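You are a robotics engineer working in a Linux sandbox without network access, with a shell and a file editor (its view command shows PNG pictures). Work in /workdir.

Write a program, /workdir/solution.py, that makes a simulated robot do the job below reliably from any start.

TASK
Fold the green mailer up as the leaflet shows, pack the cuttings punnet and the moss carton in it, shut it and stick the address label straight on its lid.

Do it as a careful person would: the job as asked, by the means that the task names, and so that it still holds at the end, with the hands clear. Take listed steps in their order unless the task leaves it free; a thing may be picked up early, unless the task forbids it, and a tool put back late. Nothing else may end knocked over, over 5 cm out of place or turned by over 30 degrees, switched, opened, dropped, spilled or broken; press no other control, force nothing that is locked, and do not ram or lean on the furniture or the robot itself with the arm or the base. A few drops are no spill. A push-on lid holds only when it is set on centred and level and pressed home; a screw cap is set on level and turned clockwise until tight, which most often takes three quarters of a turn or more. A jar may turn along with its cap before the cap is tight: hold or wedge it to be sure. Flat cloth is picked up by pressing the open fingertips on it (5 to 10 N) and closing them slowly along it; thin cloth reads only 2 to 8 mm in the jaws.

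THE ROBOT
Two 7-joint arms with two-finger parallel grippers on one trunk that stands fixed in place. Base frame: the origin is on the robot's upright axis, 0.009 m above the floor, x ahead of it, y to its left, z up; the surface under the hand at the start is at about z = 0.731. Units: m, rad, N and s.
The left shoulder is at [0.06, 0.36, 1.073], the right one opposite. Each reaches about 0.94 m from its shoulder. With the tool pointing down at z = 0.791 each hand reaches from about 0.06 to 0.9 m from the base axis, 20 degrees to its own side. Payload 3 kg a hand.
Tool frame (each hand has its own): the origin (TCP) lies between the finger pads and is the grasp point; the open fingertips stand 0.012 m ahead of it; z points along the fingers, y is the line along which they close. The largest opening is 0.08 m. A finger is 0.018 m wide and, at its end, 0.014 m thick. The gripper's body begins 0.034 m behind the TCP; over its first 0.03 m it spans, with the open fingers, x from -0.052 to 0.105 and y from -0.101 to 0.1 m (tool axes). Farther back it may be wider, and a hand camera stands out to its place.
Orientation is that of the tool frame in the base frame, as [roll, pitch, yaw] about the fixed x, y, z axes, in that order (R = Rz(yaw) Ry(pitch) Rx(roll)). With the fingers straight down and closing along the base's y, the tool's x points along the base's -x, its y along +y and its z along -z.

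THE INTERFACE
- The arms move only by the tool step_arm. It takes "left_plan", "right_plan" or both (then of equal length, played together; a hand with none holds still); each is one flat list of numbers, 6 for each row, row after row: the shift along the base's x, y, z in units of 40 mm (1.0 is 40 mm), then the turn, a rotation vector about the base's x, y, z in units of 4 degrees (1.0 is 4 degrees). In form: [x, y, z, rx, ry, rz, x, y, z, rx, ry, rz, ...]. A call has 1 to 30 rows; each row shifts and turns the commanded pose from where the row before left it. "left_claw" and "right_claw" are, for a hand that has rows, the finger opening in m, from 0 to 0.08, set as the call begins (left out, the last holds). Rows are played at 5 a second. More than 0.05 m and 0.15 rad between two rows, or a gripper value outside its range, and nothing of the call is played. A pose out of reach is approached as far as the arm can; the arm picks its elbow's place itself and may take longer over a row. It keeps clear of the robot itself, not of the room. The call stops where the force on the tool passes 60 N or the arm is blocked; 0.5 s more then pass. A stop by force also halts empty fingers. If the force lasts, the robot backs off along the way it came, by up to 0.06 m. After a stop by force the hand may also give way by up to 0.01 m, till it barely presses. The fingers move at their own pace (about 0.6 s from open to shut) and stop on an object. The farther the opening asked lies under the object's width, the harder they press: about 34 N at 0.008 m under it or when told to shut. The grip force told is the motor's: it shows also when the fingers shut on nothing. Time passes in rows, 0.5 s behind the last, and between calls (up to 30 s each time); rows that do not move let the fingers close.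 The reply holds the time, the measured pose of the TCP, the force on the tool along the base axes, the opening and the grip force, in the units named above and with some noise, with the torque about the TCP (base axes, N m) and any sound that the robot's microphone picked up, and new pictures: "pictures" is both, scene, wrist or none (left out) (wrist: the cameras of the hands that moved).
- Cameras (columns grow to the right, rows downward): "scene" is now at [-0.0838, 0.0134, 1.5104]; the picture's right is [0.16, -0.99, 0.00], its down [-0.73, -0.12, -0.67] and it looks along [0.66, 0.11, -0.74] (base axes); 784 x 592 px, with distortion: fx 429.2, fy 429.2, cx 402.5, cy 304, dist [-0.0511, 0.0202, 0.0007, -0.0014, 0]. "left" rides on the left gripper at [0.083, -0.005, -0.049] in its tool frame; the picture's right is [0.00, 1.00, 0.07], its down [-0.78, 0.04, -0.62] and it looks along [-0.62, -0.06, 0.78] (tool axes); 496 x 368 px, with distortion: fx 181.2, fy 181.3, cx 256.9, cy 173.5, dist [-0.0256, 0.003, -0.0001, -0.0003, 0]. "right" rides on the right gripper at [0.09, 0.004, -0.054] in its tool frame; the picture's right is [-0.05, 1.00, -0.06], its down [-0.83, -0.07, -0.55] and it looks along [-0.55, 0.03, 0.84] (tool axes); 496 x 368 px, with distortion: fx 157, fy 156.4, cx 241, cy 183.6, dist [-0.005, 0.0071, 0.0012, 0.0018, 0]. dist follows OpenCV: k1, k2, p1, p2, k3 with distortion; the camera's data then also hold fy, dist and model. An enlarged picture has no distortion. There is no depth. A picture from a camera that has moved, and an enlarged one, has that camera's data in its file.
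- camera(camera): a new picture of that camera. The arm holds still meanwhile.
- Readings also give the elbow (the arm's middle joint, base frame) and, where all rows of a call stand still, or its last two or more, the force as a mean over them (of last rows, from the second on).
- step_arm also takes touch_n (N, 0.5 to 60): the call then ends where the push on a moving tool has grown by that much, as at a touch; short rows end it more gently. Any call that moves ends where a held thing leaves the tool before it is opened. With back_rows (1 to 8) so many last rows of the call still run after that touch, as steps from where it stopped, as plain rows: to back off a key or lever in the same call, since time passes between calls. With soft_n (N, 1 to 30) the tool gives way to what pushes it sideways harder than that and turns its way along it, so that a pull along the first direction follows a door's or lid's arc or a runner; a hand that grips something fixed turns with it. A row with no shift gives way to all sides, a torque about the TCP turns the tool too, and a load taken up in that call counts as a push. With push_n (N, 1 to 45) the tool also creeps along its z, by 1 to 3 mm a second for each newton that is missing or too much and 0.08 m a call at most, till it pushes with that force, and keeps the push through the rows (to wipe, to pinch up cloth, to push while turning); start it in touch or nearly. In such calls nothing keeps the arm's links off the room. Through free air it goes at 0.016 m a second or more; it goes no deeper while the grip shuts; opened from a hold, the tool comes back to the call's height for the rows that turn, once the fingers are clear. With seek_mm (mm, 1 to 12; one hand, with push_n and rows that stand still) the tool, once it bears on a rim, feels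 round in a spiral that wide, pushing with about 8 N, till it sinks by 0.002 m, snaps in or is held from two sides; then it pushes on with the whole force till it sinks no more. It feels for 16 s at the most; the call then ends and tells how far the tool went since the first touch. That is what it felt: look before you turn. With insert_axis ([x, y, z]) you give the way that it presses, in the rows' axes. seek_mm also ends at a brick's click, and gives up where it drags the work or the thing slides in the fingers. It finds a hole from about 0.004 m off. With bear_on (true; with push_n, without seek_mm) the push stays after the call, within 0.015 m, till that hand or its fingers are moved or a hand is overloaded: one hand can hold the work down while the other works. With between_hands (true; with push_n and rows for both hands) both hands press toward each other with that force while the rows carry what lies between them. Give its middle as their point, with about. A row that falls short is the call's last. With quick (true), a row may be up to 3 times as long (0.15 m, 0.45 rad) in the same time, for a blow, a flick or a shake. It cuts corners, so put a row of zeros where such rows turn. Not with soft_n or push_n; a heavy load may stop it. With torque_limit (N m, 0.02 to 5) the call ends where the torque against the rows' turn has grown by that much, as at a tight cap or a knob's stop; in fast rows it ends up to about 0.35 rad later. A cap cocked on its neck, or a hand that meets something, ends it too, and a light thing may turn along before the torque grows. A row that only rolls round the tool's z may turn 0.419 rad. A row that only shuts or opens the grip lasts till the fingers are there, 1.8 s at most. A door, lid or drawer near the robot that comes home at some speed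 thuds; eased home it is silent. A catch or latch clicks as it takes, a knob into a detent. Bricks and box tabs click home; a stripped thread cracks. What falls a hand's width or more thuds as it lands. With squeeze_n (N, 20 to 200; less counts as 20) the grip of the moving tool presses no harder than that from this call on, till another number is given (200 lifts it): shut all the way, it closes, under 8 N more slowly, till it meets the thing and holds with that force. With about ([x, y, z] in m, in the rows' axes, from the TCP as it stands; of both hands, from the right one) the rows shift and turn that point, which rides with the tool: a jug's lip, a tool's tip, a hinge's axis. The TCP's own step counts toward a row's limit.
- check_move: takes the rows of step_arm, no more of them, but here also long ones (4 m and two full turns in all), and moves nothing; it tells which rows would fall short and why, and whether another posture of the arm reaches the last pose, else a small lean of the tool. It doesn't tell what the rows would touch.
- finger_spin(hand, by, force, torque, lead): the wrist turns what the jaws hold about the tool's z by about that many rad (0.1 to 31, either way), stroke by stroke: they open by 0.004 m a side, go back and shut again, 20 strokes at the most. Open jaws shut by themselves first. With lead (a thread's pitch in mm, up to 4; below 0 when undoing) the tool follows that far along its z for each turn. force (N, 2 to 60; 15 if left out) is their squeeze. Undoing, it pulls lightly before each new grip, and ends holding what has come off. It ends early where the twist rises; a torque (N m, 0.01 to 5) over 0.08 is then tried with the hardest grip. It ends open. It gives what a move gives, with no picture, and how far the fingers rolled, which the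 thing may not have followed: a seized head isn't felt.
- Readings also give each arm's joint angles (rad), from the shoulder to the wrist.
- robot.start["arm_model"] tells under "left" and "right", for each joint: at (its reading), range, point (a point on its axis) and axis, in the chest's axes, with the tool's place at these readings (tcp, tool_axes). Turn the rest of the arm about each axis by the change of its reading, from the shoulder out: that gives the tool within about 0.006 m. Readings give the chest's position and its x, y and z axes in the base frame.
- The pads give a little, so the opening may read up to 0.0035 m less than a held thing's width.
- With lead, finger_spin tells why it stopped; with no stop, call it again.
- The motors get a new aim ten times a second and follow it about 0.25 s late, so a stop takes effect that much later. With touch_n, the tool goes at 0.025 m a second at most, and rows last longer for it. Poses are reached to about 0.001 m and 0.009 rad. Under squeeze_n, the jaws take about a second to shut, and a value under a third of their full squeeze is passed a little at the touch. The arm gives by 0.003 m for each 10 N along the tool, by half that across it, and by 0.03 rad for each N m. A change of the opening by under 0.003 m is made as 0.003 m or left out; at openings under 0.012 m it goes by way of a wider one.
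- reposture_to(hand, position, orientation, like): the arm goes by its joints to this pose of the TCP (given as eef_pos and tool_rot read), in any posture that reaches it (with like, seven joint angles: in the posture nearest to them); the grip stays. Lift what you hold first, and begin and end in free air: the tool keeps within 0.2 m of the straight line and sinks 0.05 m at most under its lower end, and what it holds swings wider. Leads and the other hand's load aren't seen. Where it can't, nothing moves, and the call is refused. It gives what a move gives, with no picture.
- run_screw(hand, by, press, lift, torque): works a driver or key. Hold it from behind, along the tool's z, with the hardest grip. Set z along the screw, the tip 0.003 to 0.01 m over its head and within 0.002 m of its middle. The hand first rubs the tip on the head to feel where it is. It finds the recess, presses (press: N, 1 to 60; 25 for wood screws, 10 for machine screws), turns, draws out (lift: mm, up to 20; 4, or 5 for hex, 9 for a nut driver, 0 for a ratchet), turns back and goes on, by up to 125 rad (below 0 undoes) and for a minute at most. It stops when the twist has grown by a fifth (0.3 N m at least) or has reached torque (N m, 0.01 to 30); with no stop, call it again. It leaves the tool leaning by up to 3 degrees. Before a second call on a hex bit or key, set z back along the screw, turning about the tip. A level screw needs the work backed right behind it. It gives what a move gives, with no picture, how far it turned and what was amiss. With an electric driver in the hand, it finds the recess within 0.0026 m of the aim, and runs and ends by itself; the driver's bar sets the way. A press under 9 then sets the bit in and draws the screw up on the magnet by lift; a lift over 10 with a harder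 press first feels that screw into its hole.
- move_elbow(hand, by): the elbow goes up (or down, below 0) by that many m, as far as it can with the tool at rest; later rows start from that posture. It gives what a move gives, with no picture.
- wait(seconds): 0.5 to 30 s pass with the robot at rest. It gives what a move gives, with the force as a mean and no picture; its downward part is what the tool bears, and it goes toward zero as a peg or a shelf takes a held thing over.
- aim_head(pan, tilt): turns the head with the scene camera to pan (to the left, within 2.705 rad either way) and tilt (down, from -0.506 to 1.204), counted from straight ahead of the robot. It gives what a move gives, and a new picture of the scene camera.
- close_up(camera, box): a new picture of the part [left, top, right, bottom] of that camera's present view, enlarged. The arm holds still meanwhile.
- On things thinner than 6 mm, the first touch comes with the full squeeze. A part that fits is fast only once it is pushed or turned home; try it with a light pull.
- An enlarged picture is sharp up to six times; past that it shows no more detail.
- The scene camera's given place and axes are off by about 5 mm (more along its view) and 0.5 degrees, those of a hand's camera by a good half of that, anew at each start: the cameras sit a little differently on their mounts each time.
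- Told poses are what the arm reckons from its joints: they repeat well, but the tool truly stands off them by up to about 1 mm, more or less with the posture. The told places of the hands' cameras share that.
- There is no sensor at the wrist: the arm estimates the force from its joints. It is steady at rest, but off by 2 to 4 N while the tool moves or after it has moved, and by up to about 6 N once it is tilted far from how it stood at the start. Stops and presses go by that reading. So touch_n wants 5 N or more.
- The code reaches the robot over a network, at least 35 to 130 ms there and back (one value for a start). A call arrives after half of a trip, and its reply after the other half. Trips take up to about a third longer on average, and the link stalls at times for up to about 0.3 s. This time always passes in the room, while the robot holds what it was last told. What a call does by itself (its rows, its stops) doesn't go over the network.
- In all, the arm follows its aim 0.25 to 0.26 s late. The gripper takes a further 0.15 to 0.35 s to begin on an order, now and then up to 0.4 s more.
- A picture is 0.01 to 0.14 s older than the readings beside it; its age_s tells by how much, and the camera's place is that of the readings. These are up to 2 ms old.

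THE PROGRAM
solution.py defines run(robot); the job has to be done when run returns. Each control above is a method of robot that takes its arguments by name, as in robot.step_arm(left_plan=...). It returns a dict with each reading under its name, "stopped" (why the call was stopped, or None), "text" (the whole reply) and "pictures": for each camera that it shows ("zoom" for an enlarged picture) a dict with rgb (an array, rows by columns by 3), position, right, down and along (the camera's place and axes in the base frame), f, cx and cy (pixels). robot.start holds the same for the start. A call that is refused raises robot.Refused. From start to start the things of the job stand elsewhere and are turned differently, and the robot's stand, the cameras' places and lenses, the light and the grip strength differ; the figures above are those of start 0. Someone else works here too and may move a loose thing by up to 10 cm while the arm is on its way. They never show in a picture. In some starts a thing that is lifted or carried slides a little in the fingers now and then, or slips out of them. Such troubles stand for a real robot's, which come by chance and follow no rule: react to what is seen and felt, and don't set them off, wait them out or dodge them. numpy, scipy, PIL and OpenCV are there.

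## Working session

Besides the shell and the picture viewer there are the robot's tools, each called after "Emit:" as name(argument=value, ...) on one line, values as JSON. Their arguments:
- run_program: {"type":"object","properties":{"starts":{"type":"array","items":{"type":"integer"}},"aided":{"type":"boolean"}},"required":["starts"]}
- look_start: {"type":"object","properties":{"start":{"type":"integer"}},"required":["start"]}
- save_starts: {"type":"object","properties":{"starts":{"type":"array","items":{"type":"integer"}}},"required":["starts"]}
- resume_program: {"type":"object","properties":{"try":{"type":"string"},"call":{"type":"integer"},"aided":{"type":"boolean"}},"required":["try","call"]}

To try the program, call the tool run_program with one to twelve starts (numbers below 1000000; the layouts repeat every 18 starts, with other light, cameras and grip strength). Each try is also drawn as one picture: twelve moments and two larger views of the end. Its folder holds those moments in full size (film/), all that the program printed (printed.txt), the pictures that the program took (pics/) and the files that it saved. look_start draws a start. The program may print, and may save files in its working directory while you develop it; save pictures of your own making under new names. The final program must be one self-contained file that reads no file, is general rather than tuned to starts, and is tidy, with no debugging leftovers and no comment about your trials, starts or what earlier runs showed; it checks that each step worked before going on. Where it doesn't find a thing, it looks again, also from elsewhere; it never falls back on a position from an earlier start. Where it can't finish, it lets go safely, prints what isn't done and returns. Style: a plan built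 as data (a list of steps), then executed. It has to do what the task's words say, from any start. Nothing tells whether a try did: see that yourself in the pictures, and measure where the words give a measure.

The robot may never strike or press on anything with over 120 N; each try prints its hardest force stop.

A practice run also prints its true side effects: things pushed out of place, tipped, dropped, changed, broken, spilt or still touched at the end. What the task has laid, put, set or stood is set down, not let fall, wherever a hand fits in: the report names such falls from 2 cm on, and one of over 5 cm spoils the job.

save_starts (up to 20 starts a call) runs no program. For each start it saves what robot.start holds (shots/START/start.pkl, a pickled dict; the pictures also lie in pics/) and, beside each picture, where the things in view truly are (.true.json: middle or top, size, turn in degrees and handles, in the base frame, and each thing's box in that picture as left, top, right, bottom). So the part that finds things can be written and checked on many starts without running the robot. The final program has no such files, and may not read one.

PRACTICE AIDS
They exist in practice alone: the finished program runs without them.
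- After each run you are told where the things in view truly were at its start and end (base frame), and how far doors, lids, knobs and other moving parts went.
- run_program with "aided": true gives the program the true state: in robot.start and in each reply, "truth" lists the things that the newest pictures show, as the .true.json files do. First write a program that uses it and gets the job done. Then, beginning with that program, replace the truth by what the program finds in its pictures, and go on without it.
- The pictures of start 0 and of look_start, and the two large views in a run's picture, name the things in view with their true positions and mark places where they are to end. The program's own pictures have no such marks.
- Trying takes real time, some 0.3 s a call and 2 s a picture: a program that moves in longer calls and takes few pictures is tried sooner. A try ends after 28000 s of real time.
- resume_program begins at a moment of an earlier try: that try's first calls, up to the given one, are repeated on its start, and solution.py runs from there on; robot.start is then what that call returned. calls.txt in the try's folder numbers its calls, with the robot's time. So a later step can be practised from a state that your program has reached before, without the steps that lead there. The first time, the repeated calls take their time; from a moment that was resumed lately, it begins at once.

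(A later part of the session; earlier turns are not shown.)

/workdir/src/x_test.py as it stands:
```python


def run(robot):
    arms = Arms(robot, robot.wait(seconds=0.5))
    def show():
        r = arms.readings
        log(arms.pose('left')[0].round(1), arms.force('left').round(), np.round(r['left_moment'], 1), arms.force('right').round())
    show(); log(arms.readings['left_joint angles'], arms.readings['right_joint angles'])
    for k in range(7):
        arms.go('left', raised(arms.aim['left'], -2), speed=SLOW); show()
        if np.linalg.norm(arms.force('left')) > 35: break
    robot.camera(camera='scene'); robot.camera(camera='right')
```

View /tmp/m.png

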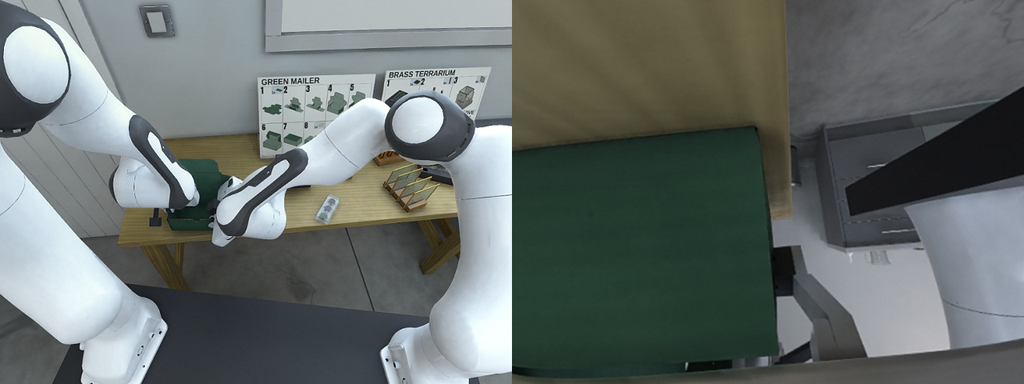

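```bash
cd /workdir && : > src/x_test.py && wc -l src/*.py && cat src/e_steps.py
```

```text
  210 src/a_motion.py
  314 src/b_vision.py
   79 src/c_bench.py
  326 src/d_job.py
  204 src/dev.py
  593 src/e_steps.py
   79 src/f_plan.py
    0 src/x_test.py
 1805 total


# ---------------------------------------------------------------- holding the mailer

def sideways(hand, lean=78):
    """Axes of a hand that points at the mailer's end almost level, its camera on top."""
    return tool(outward(hand) + 180, lean_x=SIDE[hand] * lean)


def hold_panel(job, hand, y):
    """Presses a flat panel onto the table with a hand that leans back, out of the other one's way."""
    touching = job.box.pose(SIDE[hand] * 34, y, CARD + 5.5, turn('z', -SIDE[hand] * 18) @ tool(FRONT, lean_y=38))
    job.arms.go(hand, raised(touching, 40))
    job.arms.go(hand, raised(touching, 6), speed=STEADY)
    job.arms.go(hand, raised(touching, -8), speed=SLOW)


def hold_base(job, hand):
    job.park(hand, FRONT, jaws=64)
    hold_panel(job, hand, 15)


def hold_back_wall(job, hand):
    hold_panel(job, hand, 78)


def hold_flap(job, hand):
    """Presses the flat side flap on this hand's side onto the table."""
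    job.park(hand, jaws=70)
    touching = job.box.pose(SIDE[hand] * 166, 0, CARD + 3.6, tool(outward(hand), lean_x=SIDE[hand] * 24))
    job.arms.go(hand, raised(touching, 100), raised(touching, 60))
    job.arms.go(hand, raised(touching, 6), speed=STEADY)
    job.arms.go(hand, raised(touching, -10), speed=SLOW)


def hold_front(job, hand):
    """Takes the front wall between the fingers, which sets it upright and the mailer square to the hand."""
    arms, side = job.arms, SIDE[hand]
    job.park(OTHER[hand], FRONT)
    job.park(hand, jaws=44)
    job.look()
    pose = job.box.pose(side * 42, -HALF_DEPTH, 47, tool(outward(hand), side * 42))
    wide = shifted(pose, job.box.axes @ [0, -8, 0])
    arms.go(hand, raised(backed(wide, 40), 50), backed(wide, 40))
    arms.go(hand, wide, speed=STEADY)
    arms.go(hand, pose, speed=SLOW, jaws=16)
    if not 1 < arms.grip(hand, 0) < 6:
        raise Trouble('the front wall is not between the fingers')


def shove(job, hand, distance):
    """Pushes the box along by its side wall with both fingertips, which also sets it square to the hand."""
    def at(x, z):
        return job.box.pose(SIDE[hand] * x, -8, z, sideways(hand))

    job.arms.go(hand, at(113, 89), at(113, 59), jaws=54)
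    job.box = job.box.moved(-SIDE[hand] * distance)
    job.arms.go(hand, at(91.5, 59), speed=STEADY / 2)
    job.arms.go(hand, at(97, 59), at(97, 81), speed=STEADY)


def hold_end(job, hand):
    """Pushes the finished side wall to a known place, then presses on its narrow top, clear of the lid's way."""
    job.park(OTHER[hand])
    job.park(hand, FRONT - SIDE[hand] * 30)
    job.look({'lid': (-70, 90)})
    shove(job, hand, 5)
    touching = job.box.pose(SIDE[hand] * 83, -8, 75, sideways(hand))
    job.arms.go(hand, raised(touching, 6), speed=STEADY)
    job.arms.go(hand, raised(touching, -8), speed=SLOW)


def put_back(job, hand):
    """Slides the mailer back to the folding place under an eased hold, and gives up the hold if the fingers have slipped."""
    now = job.arms.aim[hand]
    if astray(job.box, job.station) > 12:
        goal = job.station.pose(*job.box.local(now[0]), job.box.axes.T @ now[1])
        job.arms.go(hand, raised(now, 6), raised(goal, 6), speed=STEADY / 2)
        job.arms.go(hand, goal, speed=SLOW)
        job.box = job.station
        job.look()
        if astray(job.box, job.station) > 10:
            job.take_hold()


def recover(job, how, hand):
    """Finds the half-folded mailer again after a mishap, and fetches it if it is far from the folding place."""
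    job.park('left')
    job.look(dict.fromkeys(WAY, (0, 100)))
    if astray(job.box, job.station) > 30:
        how, hand = (how, hand) if how is hold_front else (hold_flap, 'left')
        job.take_hold(how, hand)
        put_back(job, hand)
        job.take_hold()


# ---------------------------------------------------------------- folding

LID_HINGE = vec(52.5, 64.5)
SETTLING = 10
SHUT = 80
WAY = {'front wall': -1, 'back wall': 1}
UNLATCHED = [(0, 0, 0), (25, 0, 0), (50, 0, 0), (50, 56, 37)]


def pusher(job, hand, x, corner, way, below, lean, aside):
    """Pose of a shut hand whose side lies against a card's edge (y, z) from the front (-1) or from behind (+1)."""
    camera, half = (0, FINGER) if hand == 'right' else (FRONT, 9)
    if hand == 'right':
        aside = max(aside, 20 * job.stretch(hand))
    out, z = half * heading(-lean) - below * heading(90 - lean)
    return job.box.pose(x, corner[0] + way * out, corner[1] + z, tool(camera, aside, way * lean))


def wall_point(way, angle, reach):
    """The point (y, z) on the outer face of the front (-1) or back (+1) wall that lies this far from its hinge."""
    return (vec(HALF_DEPTH, CARD / 2) + reach * heading(angle) + CARD / 2 * heading(angle - 90)) * [way, 1]


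def scoop(job, hand, wall, angle):
    """Lifts the overhanging front edge with the side of the fingers, so that the mailer bends at this wall's crease."""
    arms, hinge = job.arms, vec(-WAY[wall] * HALF_DEPTH, 0)
    edge = wall_point(1, job.angles['front wall'], WALL) - hinge
    first = azimuth(edge)

    def at(bend, overlap):
        corner = ((np.linalg.norm(edge) - overlap) * heading(bend) + hinge) * [-1, 1]
        return pusher(job, hand, 67, corner, -1, 15, 15 + corner[1] / 20, 8 if wall == 'back wall' else 0)

    arms.go(hand, raised(at(first, -14), 110), at(first, -14))
    arms.go(hand, *[at(bend, 5) for bend in sweep(first, angle)], speed=STEADY)
    arms.wait(4)
    arms.go(hand, *[at(bend, 5) for bend in sweep(angle, first + 20, 10)], at(first + 15, -20), speed=2 * STEADY)
    arms.go(hand, raised(arms.aim[hand], 50))


def crease_walls(job, hand):
    """Gives the front and the back wall a first bend, so that a finger can get under them."""
    walls = dict.fromkeys(WAY, (0, 55))
    job.park(hand, jaws=0)
    job.look(walls)
    if job.angles['front wall'] < 25:
        scoop(job, hand, 'front wall', 75)
        job.look(walls)
        job.check('front wall', 25)
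    if job.angles['back wall'] < 15:
        job.take_hold(hold_back_wall, OTHER[hand])
        job.look(walls)
        scoop(job, hand, 'back wall', 77)
    # Once it is let go, the lid's weight tips the mailer back, which takes the flaps a little away from the edge.
    job.take_hold()
    job.box = job.box.moved(0, 8)
    job.park(OTHER[hand], FRONT, jaws=0)
    job.take_hold(hold_flap, hand)
    job.look(walls)
    job.check('back wall', 15)


def raise_wall(job, hand, wall):
    """Folds the creased wall well over and holds it there, so that it springs back to nearly upright."""
    arms, way = job.arms, WAY[wall]
    length, x, leans, aside = (WALL + LID + TUCK, -20, (0, 15), -20) if way > 0 else (WALL, 45, (15, 0), 0)

    def at(angle, reach, below):
        lean = np.interp(angle, [45, 100], leans)
        if angle > 90 - lean:
            reach, below = reach - below, 0
        return pusher(job, hand, x, wall_point(way, angle, reach), way, below, lean, np.interp(angle, [45, 100], [0, aside]))

    job.park(hand, FRONT if way > 0 else None, jaws=0)
    job.look({wall: (0, 100)})
    job.check(wall, 15)
    rest = job.angles[wall]
    beside = at(min(rest, 50), length + 14, 15)
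    arms.go(hand, raised(beside, 90), beside)
    arms.go(hand, *[at(a, length - np.interp(a, [min(rest, 50), 70], [4, 1]), 15) for a in sweep(min(rest, 50), 126)],
            at(126, 52, 0), speed=2 * STEADY)
    arms.go(hand, at(132, 52, 0), at(140, 52, 0), at(150, 52, 0), speed=SLOW)
    arms.wait(SETTLING)
    arms.go(hand, at(126, 52, 0), *[at(a, length, 15) for a in sweep(122, 66, 10)], speed=2 * STEADY)
    arms.go(hand, raised(arms.aim[hand], 60))
    job.park(hand)
    job.look({wall: (20, 100)})
    job.check(wall, 68)


def fold_ears(job, hand):
    """Takes each ear at this end round, low down so that its wall stays up, then holds both in till they settle."""
    arms, side, ears = job.arms, SIDE[hand], (hand + ' front ear', hand + ' back ear')

    def at(x, y):
        lean = np.interp(x, [86, 119], [55, 44])
        return job.box.pose(side * x, y, np.interp(x, [86, 119, 130, 146], [23, 13, 13, 18]), sideways(hand, lean))

    def take_round(way, offset):
        """The finger's side that pushes the ear lies so far inward of the fingertips' middle."""
        arc = (128, 38), (119, 25), (110, 17), (102, 14)
        arms.go(hand, *[at(x, way * (y + offset)) for x, y in arc], speed=STEADY / 2)
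        arms.wait(5)
        arms.go(hand, at(146, way * 20), speed=2 * STEADY)

    job.park(hand, FRONT - side * 30, jaws=80)
    job.look()
    arms.go(hand, raised(at(150, 30), 70), at(146, 40))
    arms.go(hand, at(128, 40), speed=STEADY)
    arms.grip(hand, 26)
    take_round(1, -13)
    arms.go(hand, *[at(146, -82)] * 3, jaws=0)
    arms.go(hand, at(130, -82), speed=STEADY)
    take_round(-1, FINGER)
    arms.go(hand, *[at(146, 0)] * 4, jaws=80)
    arms.go(hand, at(116, 0), speed=STEADY)
    arms.grip(hand, 52)
    arms.go(hand, at(86, 0), at(61, 0), speed=STEADY / 2)
    arms.wait(SETTLING)
    arms.go(hand, at(86, 0), at(100, 0), speed=STEADY / 2)
    arms.go(hand, at(146, 0), raised(at(150, 0), 70))
    job.look(dict.fromkeys(ears, (0, 110)))
    for ear in ears:
        job.check(ear, 70)


def right_back_wall(job, hand):
    """Nudges the back wall forward, since a crease stays where it was last pushed to."""
    arms = job.arms

    def at(angle):
        return pusher(job, hand, -20, wall_point(1, angle, WALL + LID + TUCK), 1, 20, 0, 0)

    job.park(hand, FRONT, jaws=0)
    arms.go(hand, raised(arms.aim[hand], 110), raised(at(58), 90), at(58))
    arms.go(hand, *map(at, sweep(58, 94)), *map(at, sweep(94, 76)), speed=2 * STEADY)
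    arms.go(hand, raised(at(76), 60))
    job.angles['back wall'] = 86


def roll_side(job, hand):
    """Raises the side wall at this end and rolls its inner half over the ears till its tab clicks into the base."""
    arms, side, holder = job.arms, SIDE[hand], OTHER[hand]
    creases = [hand + ' ' + crease for crease in ('outer wall', 'wall top', 'inner wall')]
    job.look({'front wall': (85, 95)}, [dict(zip(creases, bends)) for bends in UNLATCHED])

    def at(corner, lean, offset, skew=0):
        """The pose in which the point of the fingertips that lies so far inward of their middle is at (x, z)."""
        x, z = corner + offset * heading(-lean)
        return job.box.pose(side * x, -20 - skew / 2, z, tool(FRONT - side * skew, side * lean, -12 * job.stretch(hand)))

    def lifting(angle, overlap):
        lean = np.interp(angle, [0, 30], [10, 20])
        edge = vec(HALF_LENGTH, 0) + (SIDE_FLAP - overlap) * heading(angle)
        corner = edge - np.interp(angle, [0, 90], [14, 20]) * heading(90 - lean)
        return at(np.maximum(corner, [0, 6.5]), lean, FINGER, np.interp(angle, [40, 80], [15, 0]))

    def propping(angle, jaws):
        return at(vec(HALF_LENGTH + 2, 0) + (70 - angle / 5) * heading(angle), 52 - angle / 4, -jaws / 2)

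    def rolling(angle, rock=0):
        hinge = vec(HALF_LENGTH, WALL + CARD / 2) + 7 * heading(90 + angle / 2)
        corner = hinge + np.interp(angle, [120, 160], [37, 33]) * heading(90 + angle) + CARD / 2 * heading(angle)
        lean = np.interp(angle, [100, 160], [20, 0]) + rock
        jaws = (HALF_LENGTH + CARD / 2 - corner[0]) / heading(lean)[0] if angle > 90 else 47
        return at(corner, lean, jaws / 2 + np.interp(angle, [20, 70], [FINGER, 0])), jaws

    if job.angles[creases[1]] < 15:
        # Tilting the mailer a little lifts the flat flap's end enough for a finger to get under it.
        pivot, tilt = job.box.world([-side * HALF_LENGTH, 0, 0]), spin(job.box.axes @ [0, -side * 4.5, 0])
        flat = arms.aim[holder]
        arms.go(holder, (pivot + tilt @ (flat[0] - pivot), tilt @ flat[1]), speed=SLOW)
        arms.go(hand, raised(lifting(9, -14), 60), jaws=0)
        arms.go(hand, lifting(9, -14), speed=STEADY)
        arms.go(hand, *[lifting(a, 4) for a in sweep(9, 30)], speed=STEADY)
        arms.move({hand: [lifting(a, 4) for a in sweep(33, 100)], holder: [flat]}, STEADY)
        arms.go(hand, rolling(10)[0], jaws=47)
        arms.go(hand, *[rolling(a)[0] for a in sweep(10, 94)], speed=STEADY / 2)
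    else:
        arms.go(hand, raised(propping(38, 70), 100), propping(38, 70), speed=2 * STEADY, jaws=70)
        arms.go(hand, *[propping(a, 70) for a in sweep(38, 90)], speed=STEADY)
        for jaws in (62, 54, 47):
            arms.go(hand, *[propping(90, jaws)] * 2, jaws=jaws)
    arms.go(hand, rolling(100)[0], speed=STEADY / 2)
    arms.heard = ''
    for angle in (120, 135, 150):
        pose, jaws = rolling(angle)
        arms.go(hand, pose, pose, speed=STEADY, jaws=jaws)
    arms.go(hand, *[rolling(165)[0]] * 4, jaws=0)
    pose, _ = rolling(180)
    for _ in range(5):
        # Rocking the grip lifts the tab over the floor; in a light grip the fingers' roots then press it into its slot.
        arms.go(hand, *[rolling(180, rock)[0] for rock in (0, 0, 4, 8, 4, 0)], jaws=0)
        if arms.opening(hand) < 11:
            arms.grip(hand, 7)
            arms.go(hand, raised(pose, -10), raised(pose, -10), speed=SLOW)
        if 'click' in arms.heard:
            break
    arms.grip(hand, 30)
    arms.go(hand, raised(pose, 55), speed=2 * STEADY)
    arms.grip(hand, 0)
    arms.go(hand, raised(pose, 42), speed=STEADY)
    arms.go(hand, raised(pose, 27), speed=SLOW)
    arms.go(hand, raised(pose, 70))
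    if 'click' not in arms.heard:
        raise Trouble('the tab did not click')
    job.angles.update(dict.fromkeys(creases, 90))


def fold_wing(job, hand):
    """Pushes the wing round with one finger and squeezes it against the lid till its crease settles."""
    arms, side, wing = job.arms, SIDE[hand], hand + ' lid wing'

    def at(angle):
        reach = 44 if angle <= 90 else 44 - FINGER
        x, y = vec(WING_HINGE, LID_HINGE[0] + 2) + reach * heading(-angle) + CARD / 2 * heading(90 - angle)
        jaws = 52 if angle < 120 else LID_HINGE[0] + 2 + CARD / 2 - y
        axes = sideways(hand, np.interp(angle, [45, 120], [68, 78]))
        return job.box.pose(side * (x + 2), y + jaws / 2 + (FINGER if angle <= 90 else 0), 100, axes), jaws

    job.park(hand, FRONT - side * 30, jaws=52)
    job.look()
    behind = shifted(at(0)[0], job.box.axes @ [0, 14, 0])
    arms.go(hand, backed(behind, 90), backed(behind, 30))
    arms.go(hand, behind, speed=2 * STEADY)
    arms.go(hand, *[at(a)[0] for a in (*sweep(0, 90), *sweep(91, 119))], speed=STEADY / 2)
    for angle in (135, 150, 165, 140, 119):
        pose, jaws = at(angle)
        arms.go(hand, pose, pose, speed=STEADY, jaws=jaws)
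        if angle > 160:
            arms.wait(SETTLING)
    arms.go(hand, backed(pose, 50), speed=STEADY)
    job.look({wing: (0, 120)})
    job.check(wing, 80)


def draw_near(job, hand):
    """Pushes the box along the table's edge to the packing place."""
    distance = job.box.local(job.packing.origin)[0] - 10
    if distance > 10:
        job.park(OTHER[hand])
        job.park(hand, FRONT - SIDE[hand] * 30)
        job.look()
        shove(job, hand, distance)


def flap_point(lid, flap, reach):
    """The point (y, z) of the tuck flap this far from its crease; both angles count forward from straight up."""
    return LID_HINGE + LID * heading(90 + lid) + reach * heading(90 + lid + flap)


def open_lid(job, hand):
    """Takes the lid far back by its tuck flap, which creases the flap and makes room for packing."""
    arms = job.arms

    def at(part):
        lid, flap = rest + part * ((-90, 115) - rest)
        point = flap_point(lid, flap, 38)
        return job.box.pose(SIDE[hand] * 20, *point, tool(outward(hand), SIDE[hand] * 20, -lid - flap))

    job.park(hand, jaws=80)
    job.look()
    rest = vec(job.angles['lid'] + job.angles['back wall'] - 90, job.angles['tuck flap'])
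    arms.go(hand, raised(arms.aim[hand], 100), backed(at(0), 45))
    arms.go(hand, at(0), speed=STEADY)
    if not 1 < arms.grip(hand, 0) < 6:
        raise Trouble('the tuck flap is not between the fingers')
    arms.go(hand, *map(at, np.linspace(0, 1, 16)), speed=STEADY)
    arms.wait(SETTLING)
    arms.go(hand, *map(at, np.linspace(1, 0.6, 7)), speed=STEADY)
    job.angles.update({'lid': -54, 'tuck flap': 68})
    arms.grip(hand, 40)
    arms.go(hand, backed(arms.aim[hand], 45))
    job.park(hand)
    job.look({'lid': (-70, 0), 'tuck flap': (0, 90)})
    job.check('lid', -90, -35)


def shut_lid(job, hand):
    """Brings the lid over by its tuck flap, which the front finger curls inside the front wall, and presses it home."""
    arms, jaws = job.arms, 55

    def at(corner, lean, offset):
        """The pose in which the point of the fingertips that lies so far in front of their middle is at (y, z)."""
        y, z = corner + offset * heading(lean) + 3 * heading(90 + lean)
        far = job.stretch(hand) * np.interp(y, [70, 150], [0, 1])
        return job.box.pose(SIDE[hand] * (8 + 12 * far), y, z, tool(outward(hand), SIDE[hand] * (20 + 12 * far), -lean))

    def curling(lid):
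        flap = np.interp(lid, [-30, 40], [62, 112])
        outer = FINGER if lid + flap < 90 else 0
        corner = flap_point(lid, flap, 31 + outer) + CARD / 2 * heading(lid + flap)
        return at(corner, np.interp(lid, [-50, -30], [25, 15]), jaws / 2 + outer)

    job.take_hold(hold_end, OTHER[hand])
    rest = min(job.angles['lid'] - 5, 25)
    behind = shifted(curling(rest), job.box.axes @ [0, 12, 0])
    arms.go(hand, raised(arms.aim[hand], 80), shifted(behind, job.box.axes @ [90, 0, 30]), jaws=jaws)
    arms.go(hand, behind, speed=2 * STEADY)
    arms.go(hand, *map(curling, sweep(rest, 30, 4)), speed=STEADY)
    if arms.go(hand, *map(curling, sweep(30, 64, 4)), speed=STEADY / 3, touch_n=25):
        raise Trouble('the lid is caught on something')
    for opening, corner in ((jaws, (12, 78)), (63, (10.5, 77)), (71, (8.5, 75))):
        arms.go(hand, at(vec(*corner), 0, -opening / 2), speed=SLOW, jaws=opening)
    job.take_hold()
    home = at(vec(6, WALL + CARD), 0, -opening / 2)
    arms.go(hand, home, raised(home, -6), speed=SLOW)
    arms.wait(SETTLING)
    arms.go(hand, raised(home, 14), speed=SLOW)
    job.park(hand)
    job.angles.update(dict.fromkeys(('lid', 'tuck flap'), 90))
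    job.look({'lid': (30, 90)})
    job.check('lid', SHUT)


# ---------------------------------------------------------------- packing and labelling

DEEPEST = 22
LABEL_PLACE = vec(22, 0, WALL + CARD)
PEELING, PINNING = tool(180, lean_y=-57), turn('z', 45) @ tool(0, 30)
PINNING_ROOM = rim(oblong(0, 121, 0, 122))


def set_down(job, hand, way, goal):
    """Carries what the hand holds to the goal and leaves it there; if it clings to a finger, a new grip frees it."""
    arms, eyes, width = job.arms, job.eyes, job.arms.opening(hand)
    arms.go(hand, way[0], speed=STEADY, carrying=True)
    arms.go(hand, *way[1:], raised(goal, 130), raised(goal, 70), speed=2 * STEADY, carrying=True)
    arms.go(hand, raised(goal, 10), speed=STEADY / 2, carrying=True)
    arms.go(hand, goal, speed=SLOW, carrying=True)
    top = Frame(raised(goal, 6)[0], azimuth(goal[1][:, 0]))
    for _ in range(4):
        arms.grip(hand, width + 10)
        before = eyes.take(hand)
        arms.go(hand, raised(goal, 8), speed=SLOW)
        if not eyes.rode_along(before, eyes.take(hand), top, grid(np.arange(-10, 45), np.arange(-18, 19))):
            break
        arms.go(hand, goal, speed=SLOW)
        arms.grip(hand, 0)
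    arms.go(hand, raised(goal, 70), speed=STEADY)


def way_to_box(job, name, start, middle):
    """The right hand's poses that take the thing, whose middle lies so far along the hand's x, to above the box's end.

    The way leads low over the table in front of the feeder, and rises where it comes near that.
    """
    bench, feeder = job.bench, job.shapes('feeder')
    load = np.vstack([rim(LOOKS[name].shapes[0][0]) + (middle, 0), OPEN_FINGERS])
    behind = Frame(job.places['feeder'].world([0, 45, 0]), bench.frame.yaw), oblong(-20, 20, 90, 300)
    high, low = bench.clearance([behind] + [(job.box, part) for part in OPEN_BOX]), bench.clearance(feeder)
    end = Frame(job.box.world([170 - middle, 0, 0]), wrapped(job.box.yaw, ROLL_MIDDLE['right']))

    def toll(hand):
        lacks = (15 - high(hand, HAND_BODY), min(20 - low(hand, load), 40) / 6, 50 - bench.inset(hand, [(middle, 0)])[0],
                 (330 - gap(hand, SHOULDER['right'])) / 2)
        return np.maximum(lacks, 0).sum() / 4

    places = route(start, toll, lambda hand: 1.3 * (np.hypot(gap(hand, end), 2 * (hand.yaw - end.yaw)) - 20), 16, 7.9)
    return [*(hand.pose(0, 0, np.interp(low(hand, load), [5, 15], [110, 45]), tool(0)) for hand in (*places, end)),
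            end.pose(0, 0, 150, tool(0))]


def fetch(job, hand, name, seat):
    """Takes the thing by its long sides and sets it down on this seat, or back on the table if the way is barred."""
    arms, height = job.arms, LOOKS[name].height
    room = job.bench.clearance(job.shapes('feeder') + [(job.box, part) for part in OPEN_BOX])
    place = hover(job, name, lambda seen: grasp_frame(room, seen))
    make_room(job, name, flat=False)
    if job.places[name] is not place:
        place = hover(job, name, lambda seen: grasp_frame(room, seen))
    frame = grasp_frame(room, place)
    grasp, middle = frame.pose(0, 0, height - 12, tool(0)), frame.local(place.origin)[0]
    way = way_to_box(job, name, frame, middle)
    arms.go(hand, *arms.flight(hand, raised(grasp, 90)), raised(grasp, 45))
    if arms.go(hand, grasp, speed=STEADY / 2, touch_n=8):
        raise Trouble('the fingers came down on something')
    arms.grip(hand, 0, squeeze_n=20)
    if not 30 < arms.grip(hand, 0) < 52:
        arms.grip(hand, 76)
        raise Trouble('the %s is not between the fingers' % name)
    try:
        set_down(job, hand, way, seat.pose(-middle, 0, max(height - 12, DEEPEST - job.box.local(seat.origin)[2]), tool(0)))
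    except Trouble:
        under = Frame([*arms.aim[hand][0][:2], place.origin[2]], azimuth(arms.aim[hand][1][:, 0]))
        if arms.grip(hand, 0) > 30:
            arms.go(hand, under.pose(0, 0, 150, tool(0)), speed=STEADY, carrying=True)
            set_down(job, hand, arms.flight(hand, raised(grasp, 140)), grasp)
        else:
            job.places[name] = under
        raise
    job.places[name] = seat


def pack(job, hand, name):
    """Lays the thing in the middle of the box, on what is there already, and nudges it if it has slid in the fingers."""
    arms = job.arms
    seat = job.box.moved(0, 2, CARD + sum(LOOKS[below].height for below in ITEMS[:ITEMS.index(name)]))
    if gap(job.places[name], seat) > 60:
        fetch(job, hand, name, seat)
    for _ in range(3):
        arms.go(hand, *arms.flight(hand, job.box.pose(-10, -10, 150, tool(0))), jaws=76, squeeze_n=200)
        lying = job.eyes.find(job.eyes.take(hand), name, seat, (35, 30), on_table=False)
        if lying is None:
            job.stand_aside(hand)
            job.search_table(name)
            raise Trouble('the %s is not in the box' % name)
        off = seat.local(lying.origin)[0]
        if abs(off) < 7:
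            break
        x, y, z = off / 2, seat.local(lying.origin)[1], LOOKS[name].height
        arms.go(hand, seat.pose(x, y, z + 8, tool(0)), speed=STEADY, jaws=10)
        arms.go(hand, *[seat.pose(*place, tool(0)) for place in ((x, y, z - 3), (-x, y, z - 3), (-x, y, z + 8))], speed=SLOW)
        arms.go(hand, raised(arms.aim[hand], 60), speed=STEADY)
    job.park(hand)
    job.look({'lid': (-75, -30)})


def set_clear(job, hand):
    """Slides the shut box off the edge, to where the left arm is not cramped and the right hand has room behind it."""
    room, outline = job.bench.clearance(job.shapes('feeder')), rim(OPEN_BOX[0])

    def tight(frame):
        return max(12 - room(frame, outline), 5 - job.bench.inset(frame, outline).min())

    def lacking(frame):
        return max(430 - gap(frame, SHOULDER['left']), 12 - room(frame, PINNING_ROOM), tight(frame))

    def toll(frame):
        return max(0, tight(frame)) + abs(frame.yaw - job.box.yaw)

    for _ in range(5):
        job.park(hand)
        job.look()
        if lacking(job.box) < 3:
            return
        places = route(job.box, toll, lacking, 10, 5)
        slide(job, hand, [place.moved(yaw=outward(hand)) for place in places], WALL + CARD, 3, 60)
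        job.box = places[-1]
    raise Trouble('the box does not follow the fingers')


def stick_label(job, hand):
    """Peels the label off its feeder and lays it on the lid; the other hand pins it so that it leaves the fingers."""
    arms, helper = job.arms, OTHER[hand]
    job.park(hand)
    job.look()
    job.stand_aside(helper)
    feeder = job.places['feeder'].moved(z=LOOKS['feeder'].height)
    label = job.eyes.find(job.eyes.close_up(feeder, 130), 'label', feeder, (40, 40), on_table=False)
    if label is None:
        job.search_table('feeder')
        raise Trouble('the label is not where it was seen')
    arms.go(hand, *arms.flight(hand, label.pose(0, -70, 110, tool(180))), label.pose(0, -65, 60, PEELING), jaws=28)
    arms.go(hand, label.pose(0, -58, 6, PEELING), speed=STEADY)
    arms.go(hand, label.pose(0, -27, 6, PEELING), speed=STEADY / 2)
    arms.grip(hand, 0)
    arms.go(hand, *[label.pose(0, y, z, PEELING) for y, z in ((-32, 12), (-42, 27), (-60, 50))], speed=SLOW)
    lid = job.box.moved(*LABEL_PLACE)
    arms.go(hand, raised(arms.aim[hand], 30), lid.pose(0, -14, 90, PEELING), lid.pose(0, -14, 60, PEELING), speed=2 * STEADY)
    if job.eyes.find(job.eyes.close_up(feeder, 130), 'label', label, (4, 4), on_table=False):
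        raise Trouble('the label is still on its feeder')
    job.park(helper, jaws=0)
    arms.go(hand, *[lid.pose(0, y, z, PEELING) for y, z in ((-14, 44), (-16, 35), (-21, 24), (-25, 14))], speed=SLOW)
    pin = lid.pose(-2, 27, 4.5, turn('y', 8 * job.stretch(helper)) @ PINNING)
    arms.go(helper, (lid.world([130, 90, 85]), pin[1]), raised(pin, 36))
    arms.go(helper, raised(pin, 5), speed=STEADY)
    arms.go(helper, raised(pin, -6), speed=SLOW)
    arms.grip(hand, 8)
    arms.go(hand, lid.pose(0, -29, 16, PEELING), lid.pose(0, -50, 16, PEELING), speed=SLOW)
    arms.go(helper, raised(pin, 12), backed(raised(pin, 12), 45), speed=2 * STEADY)
    job.park(helper)
    job.stand_aside(helper)
    arms.go(hand, lid.pose(0, -40, 50, PEELING), lid.pose(30, 0, 80, tool(180, 35, -25)), lid.pose(0, 20, 90, tool(180)))
    job.park(hand)


def press_label(job, hand):
    """Dabs the label down all over, and sees that it lies straight on a shut lid."""
    def seen():
        job.park(hand, jaws=0)
        job.look()
        lid = job.box.moved(z=LABEL_PLACE[2])
        label = job.eyes.find(job.eyes.close_up(lid, 130), 'label', lid, (70, 40), on_table=False)
        if label is None:
            raise Trouble('the label is not on the lid')
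        return label

    arms, label = job.arms, seen()
    arms.go(hand, label.pose(0, 0, 60, tool(outward(hand))))
    for y, x in itertools.product((24, 0, -24), (0, -16, 16)):
        dab = label.pose(x, y, 0, tool(outward(hand)))
        arms.go(hand, raised(dab, 5), speed=STEADY)
        arms.go(hand, raised(dab, -6), raised(dab, 5), speed=SLOW)
    if abs(wrapped(seen().yaw - job.box.yaw)) > 8:
        raise Trouble('the label is not straight')
    job.check('lid', SHUT)
```

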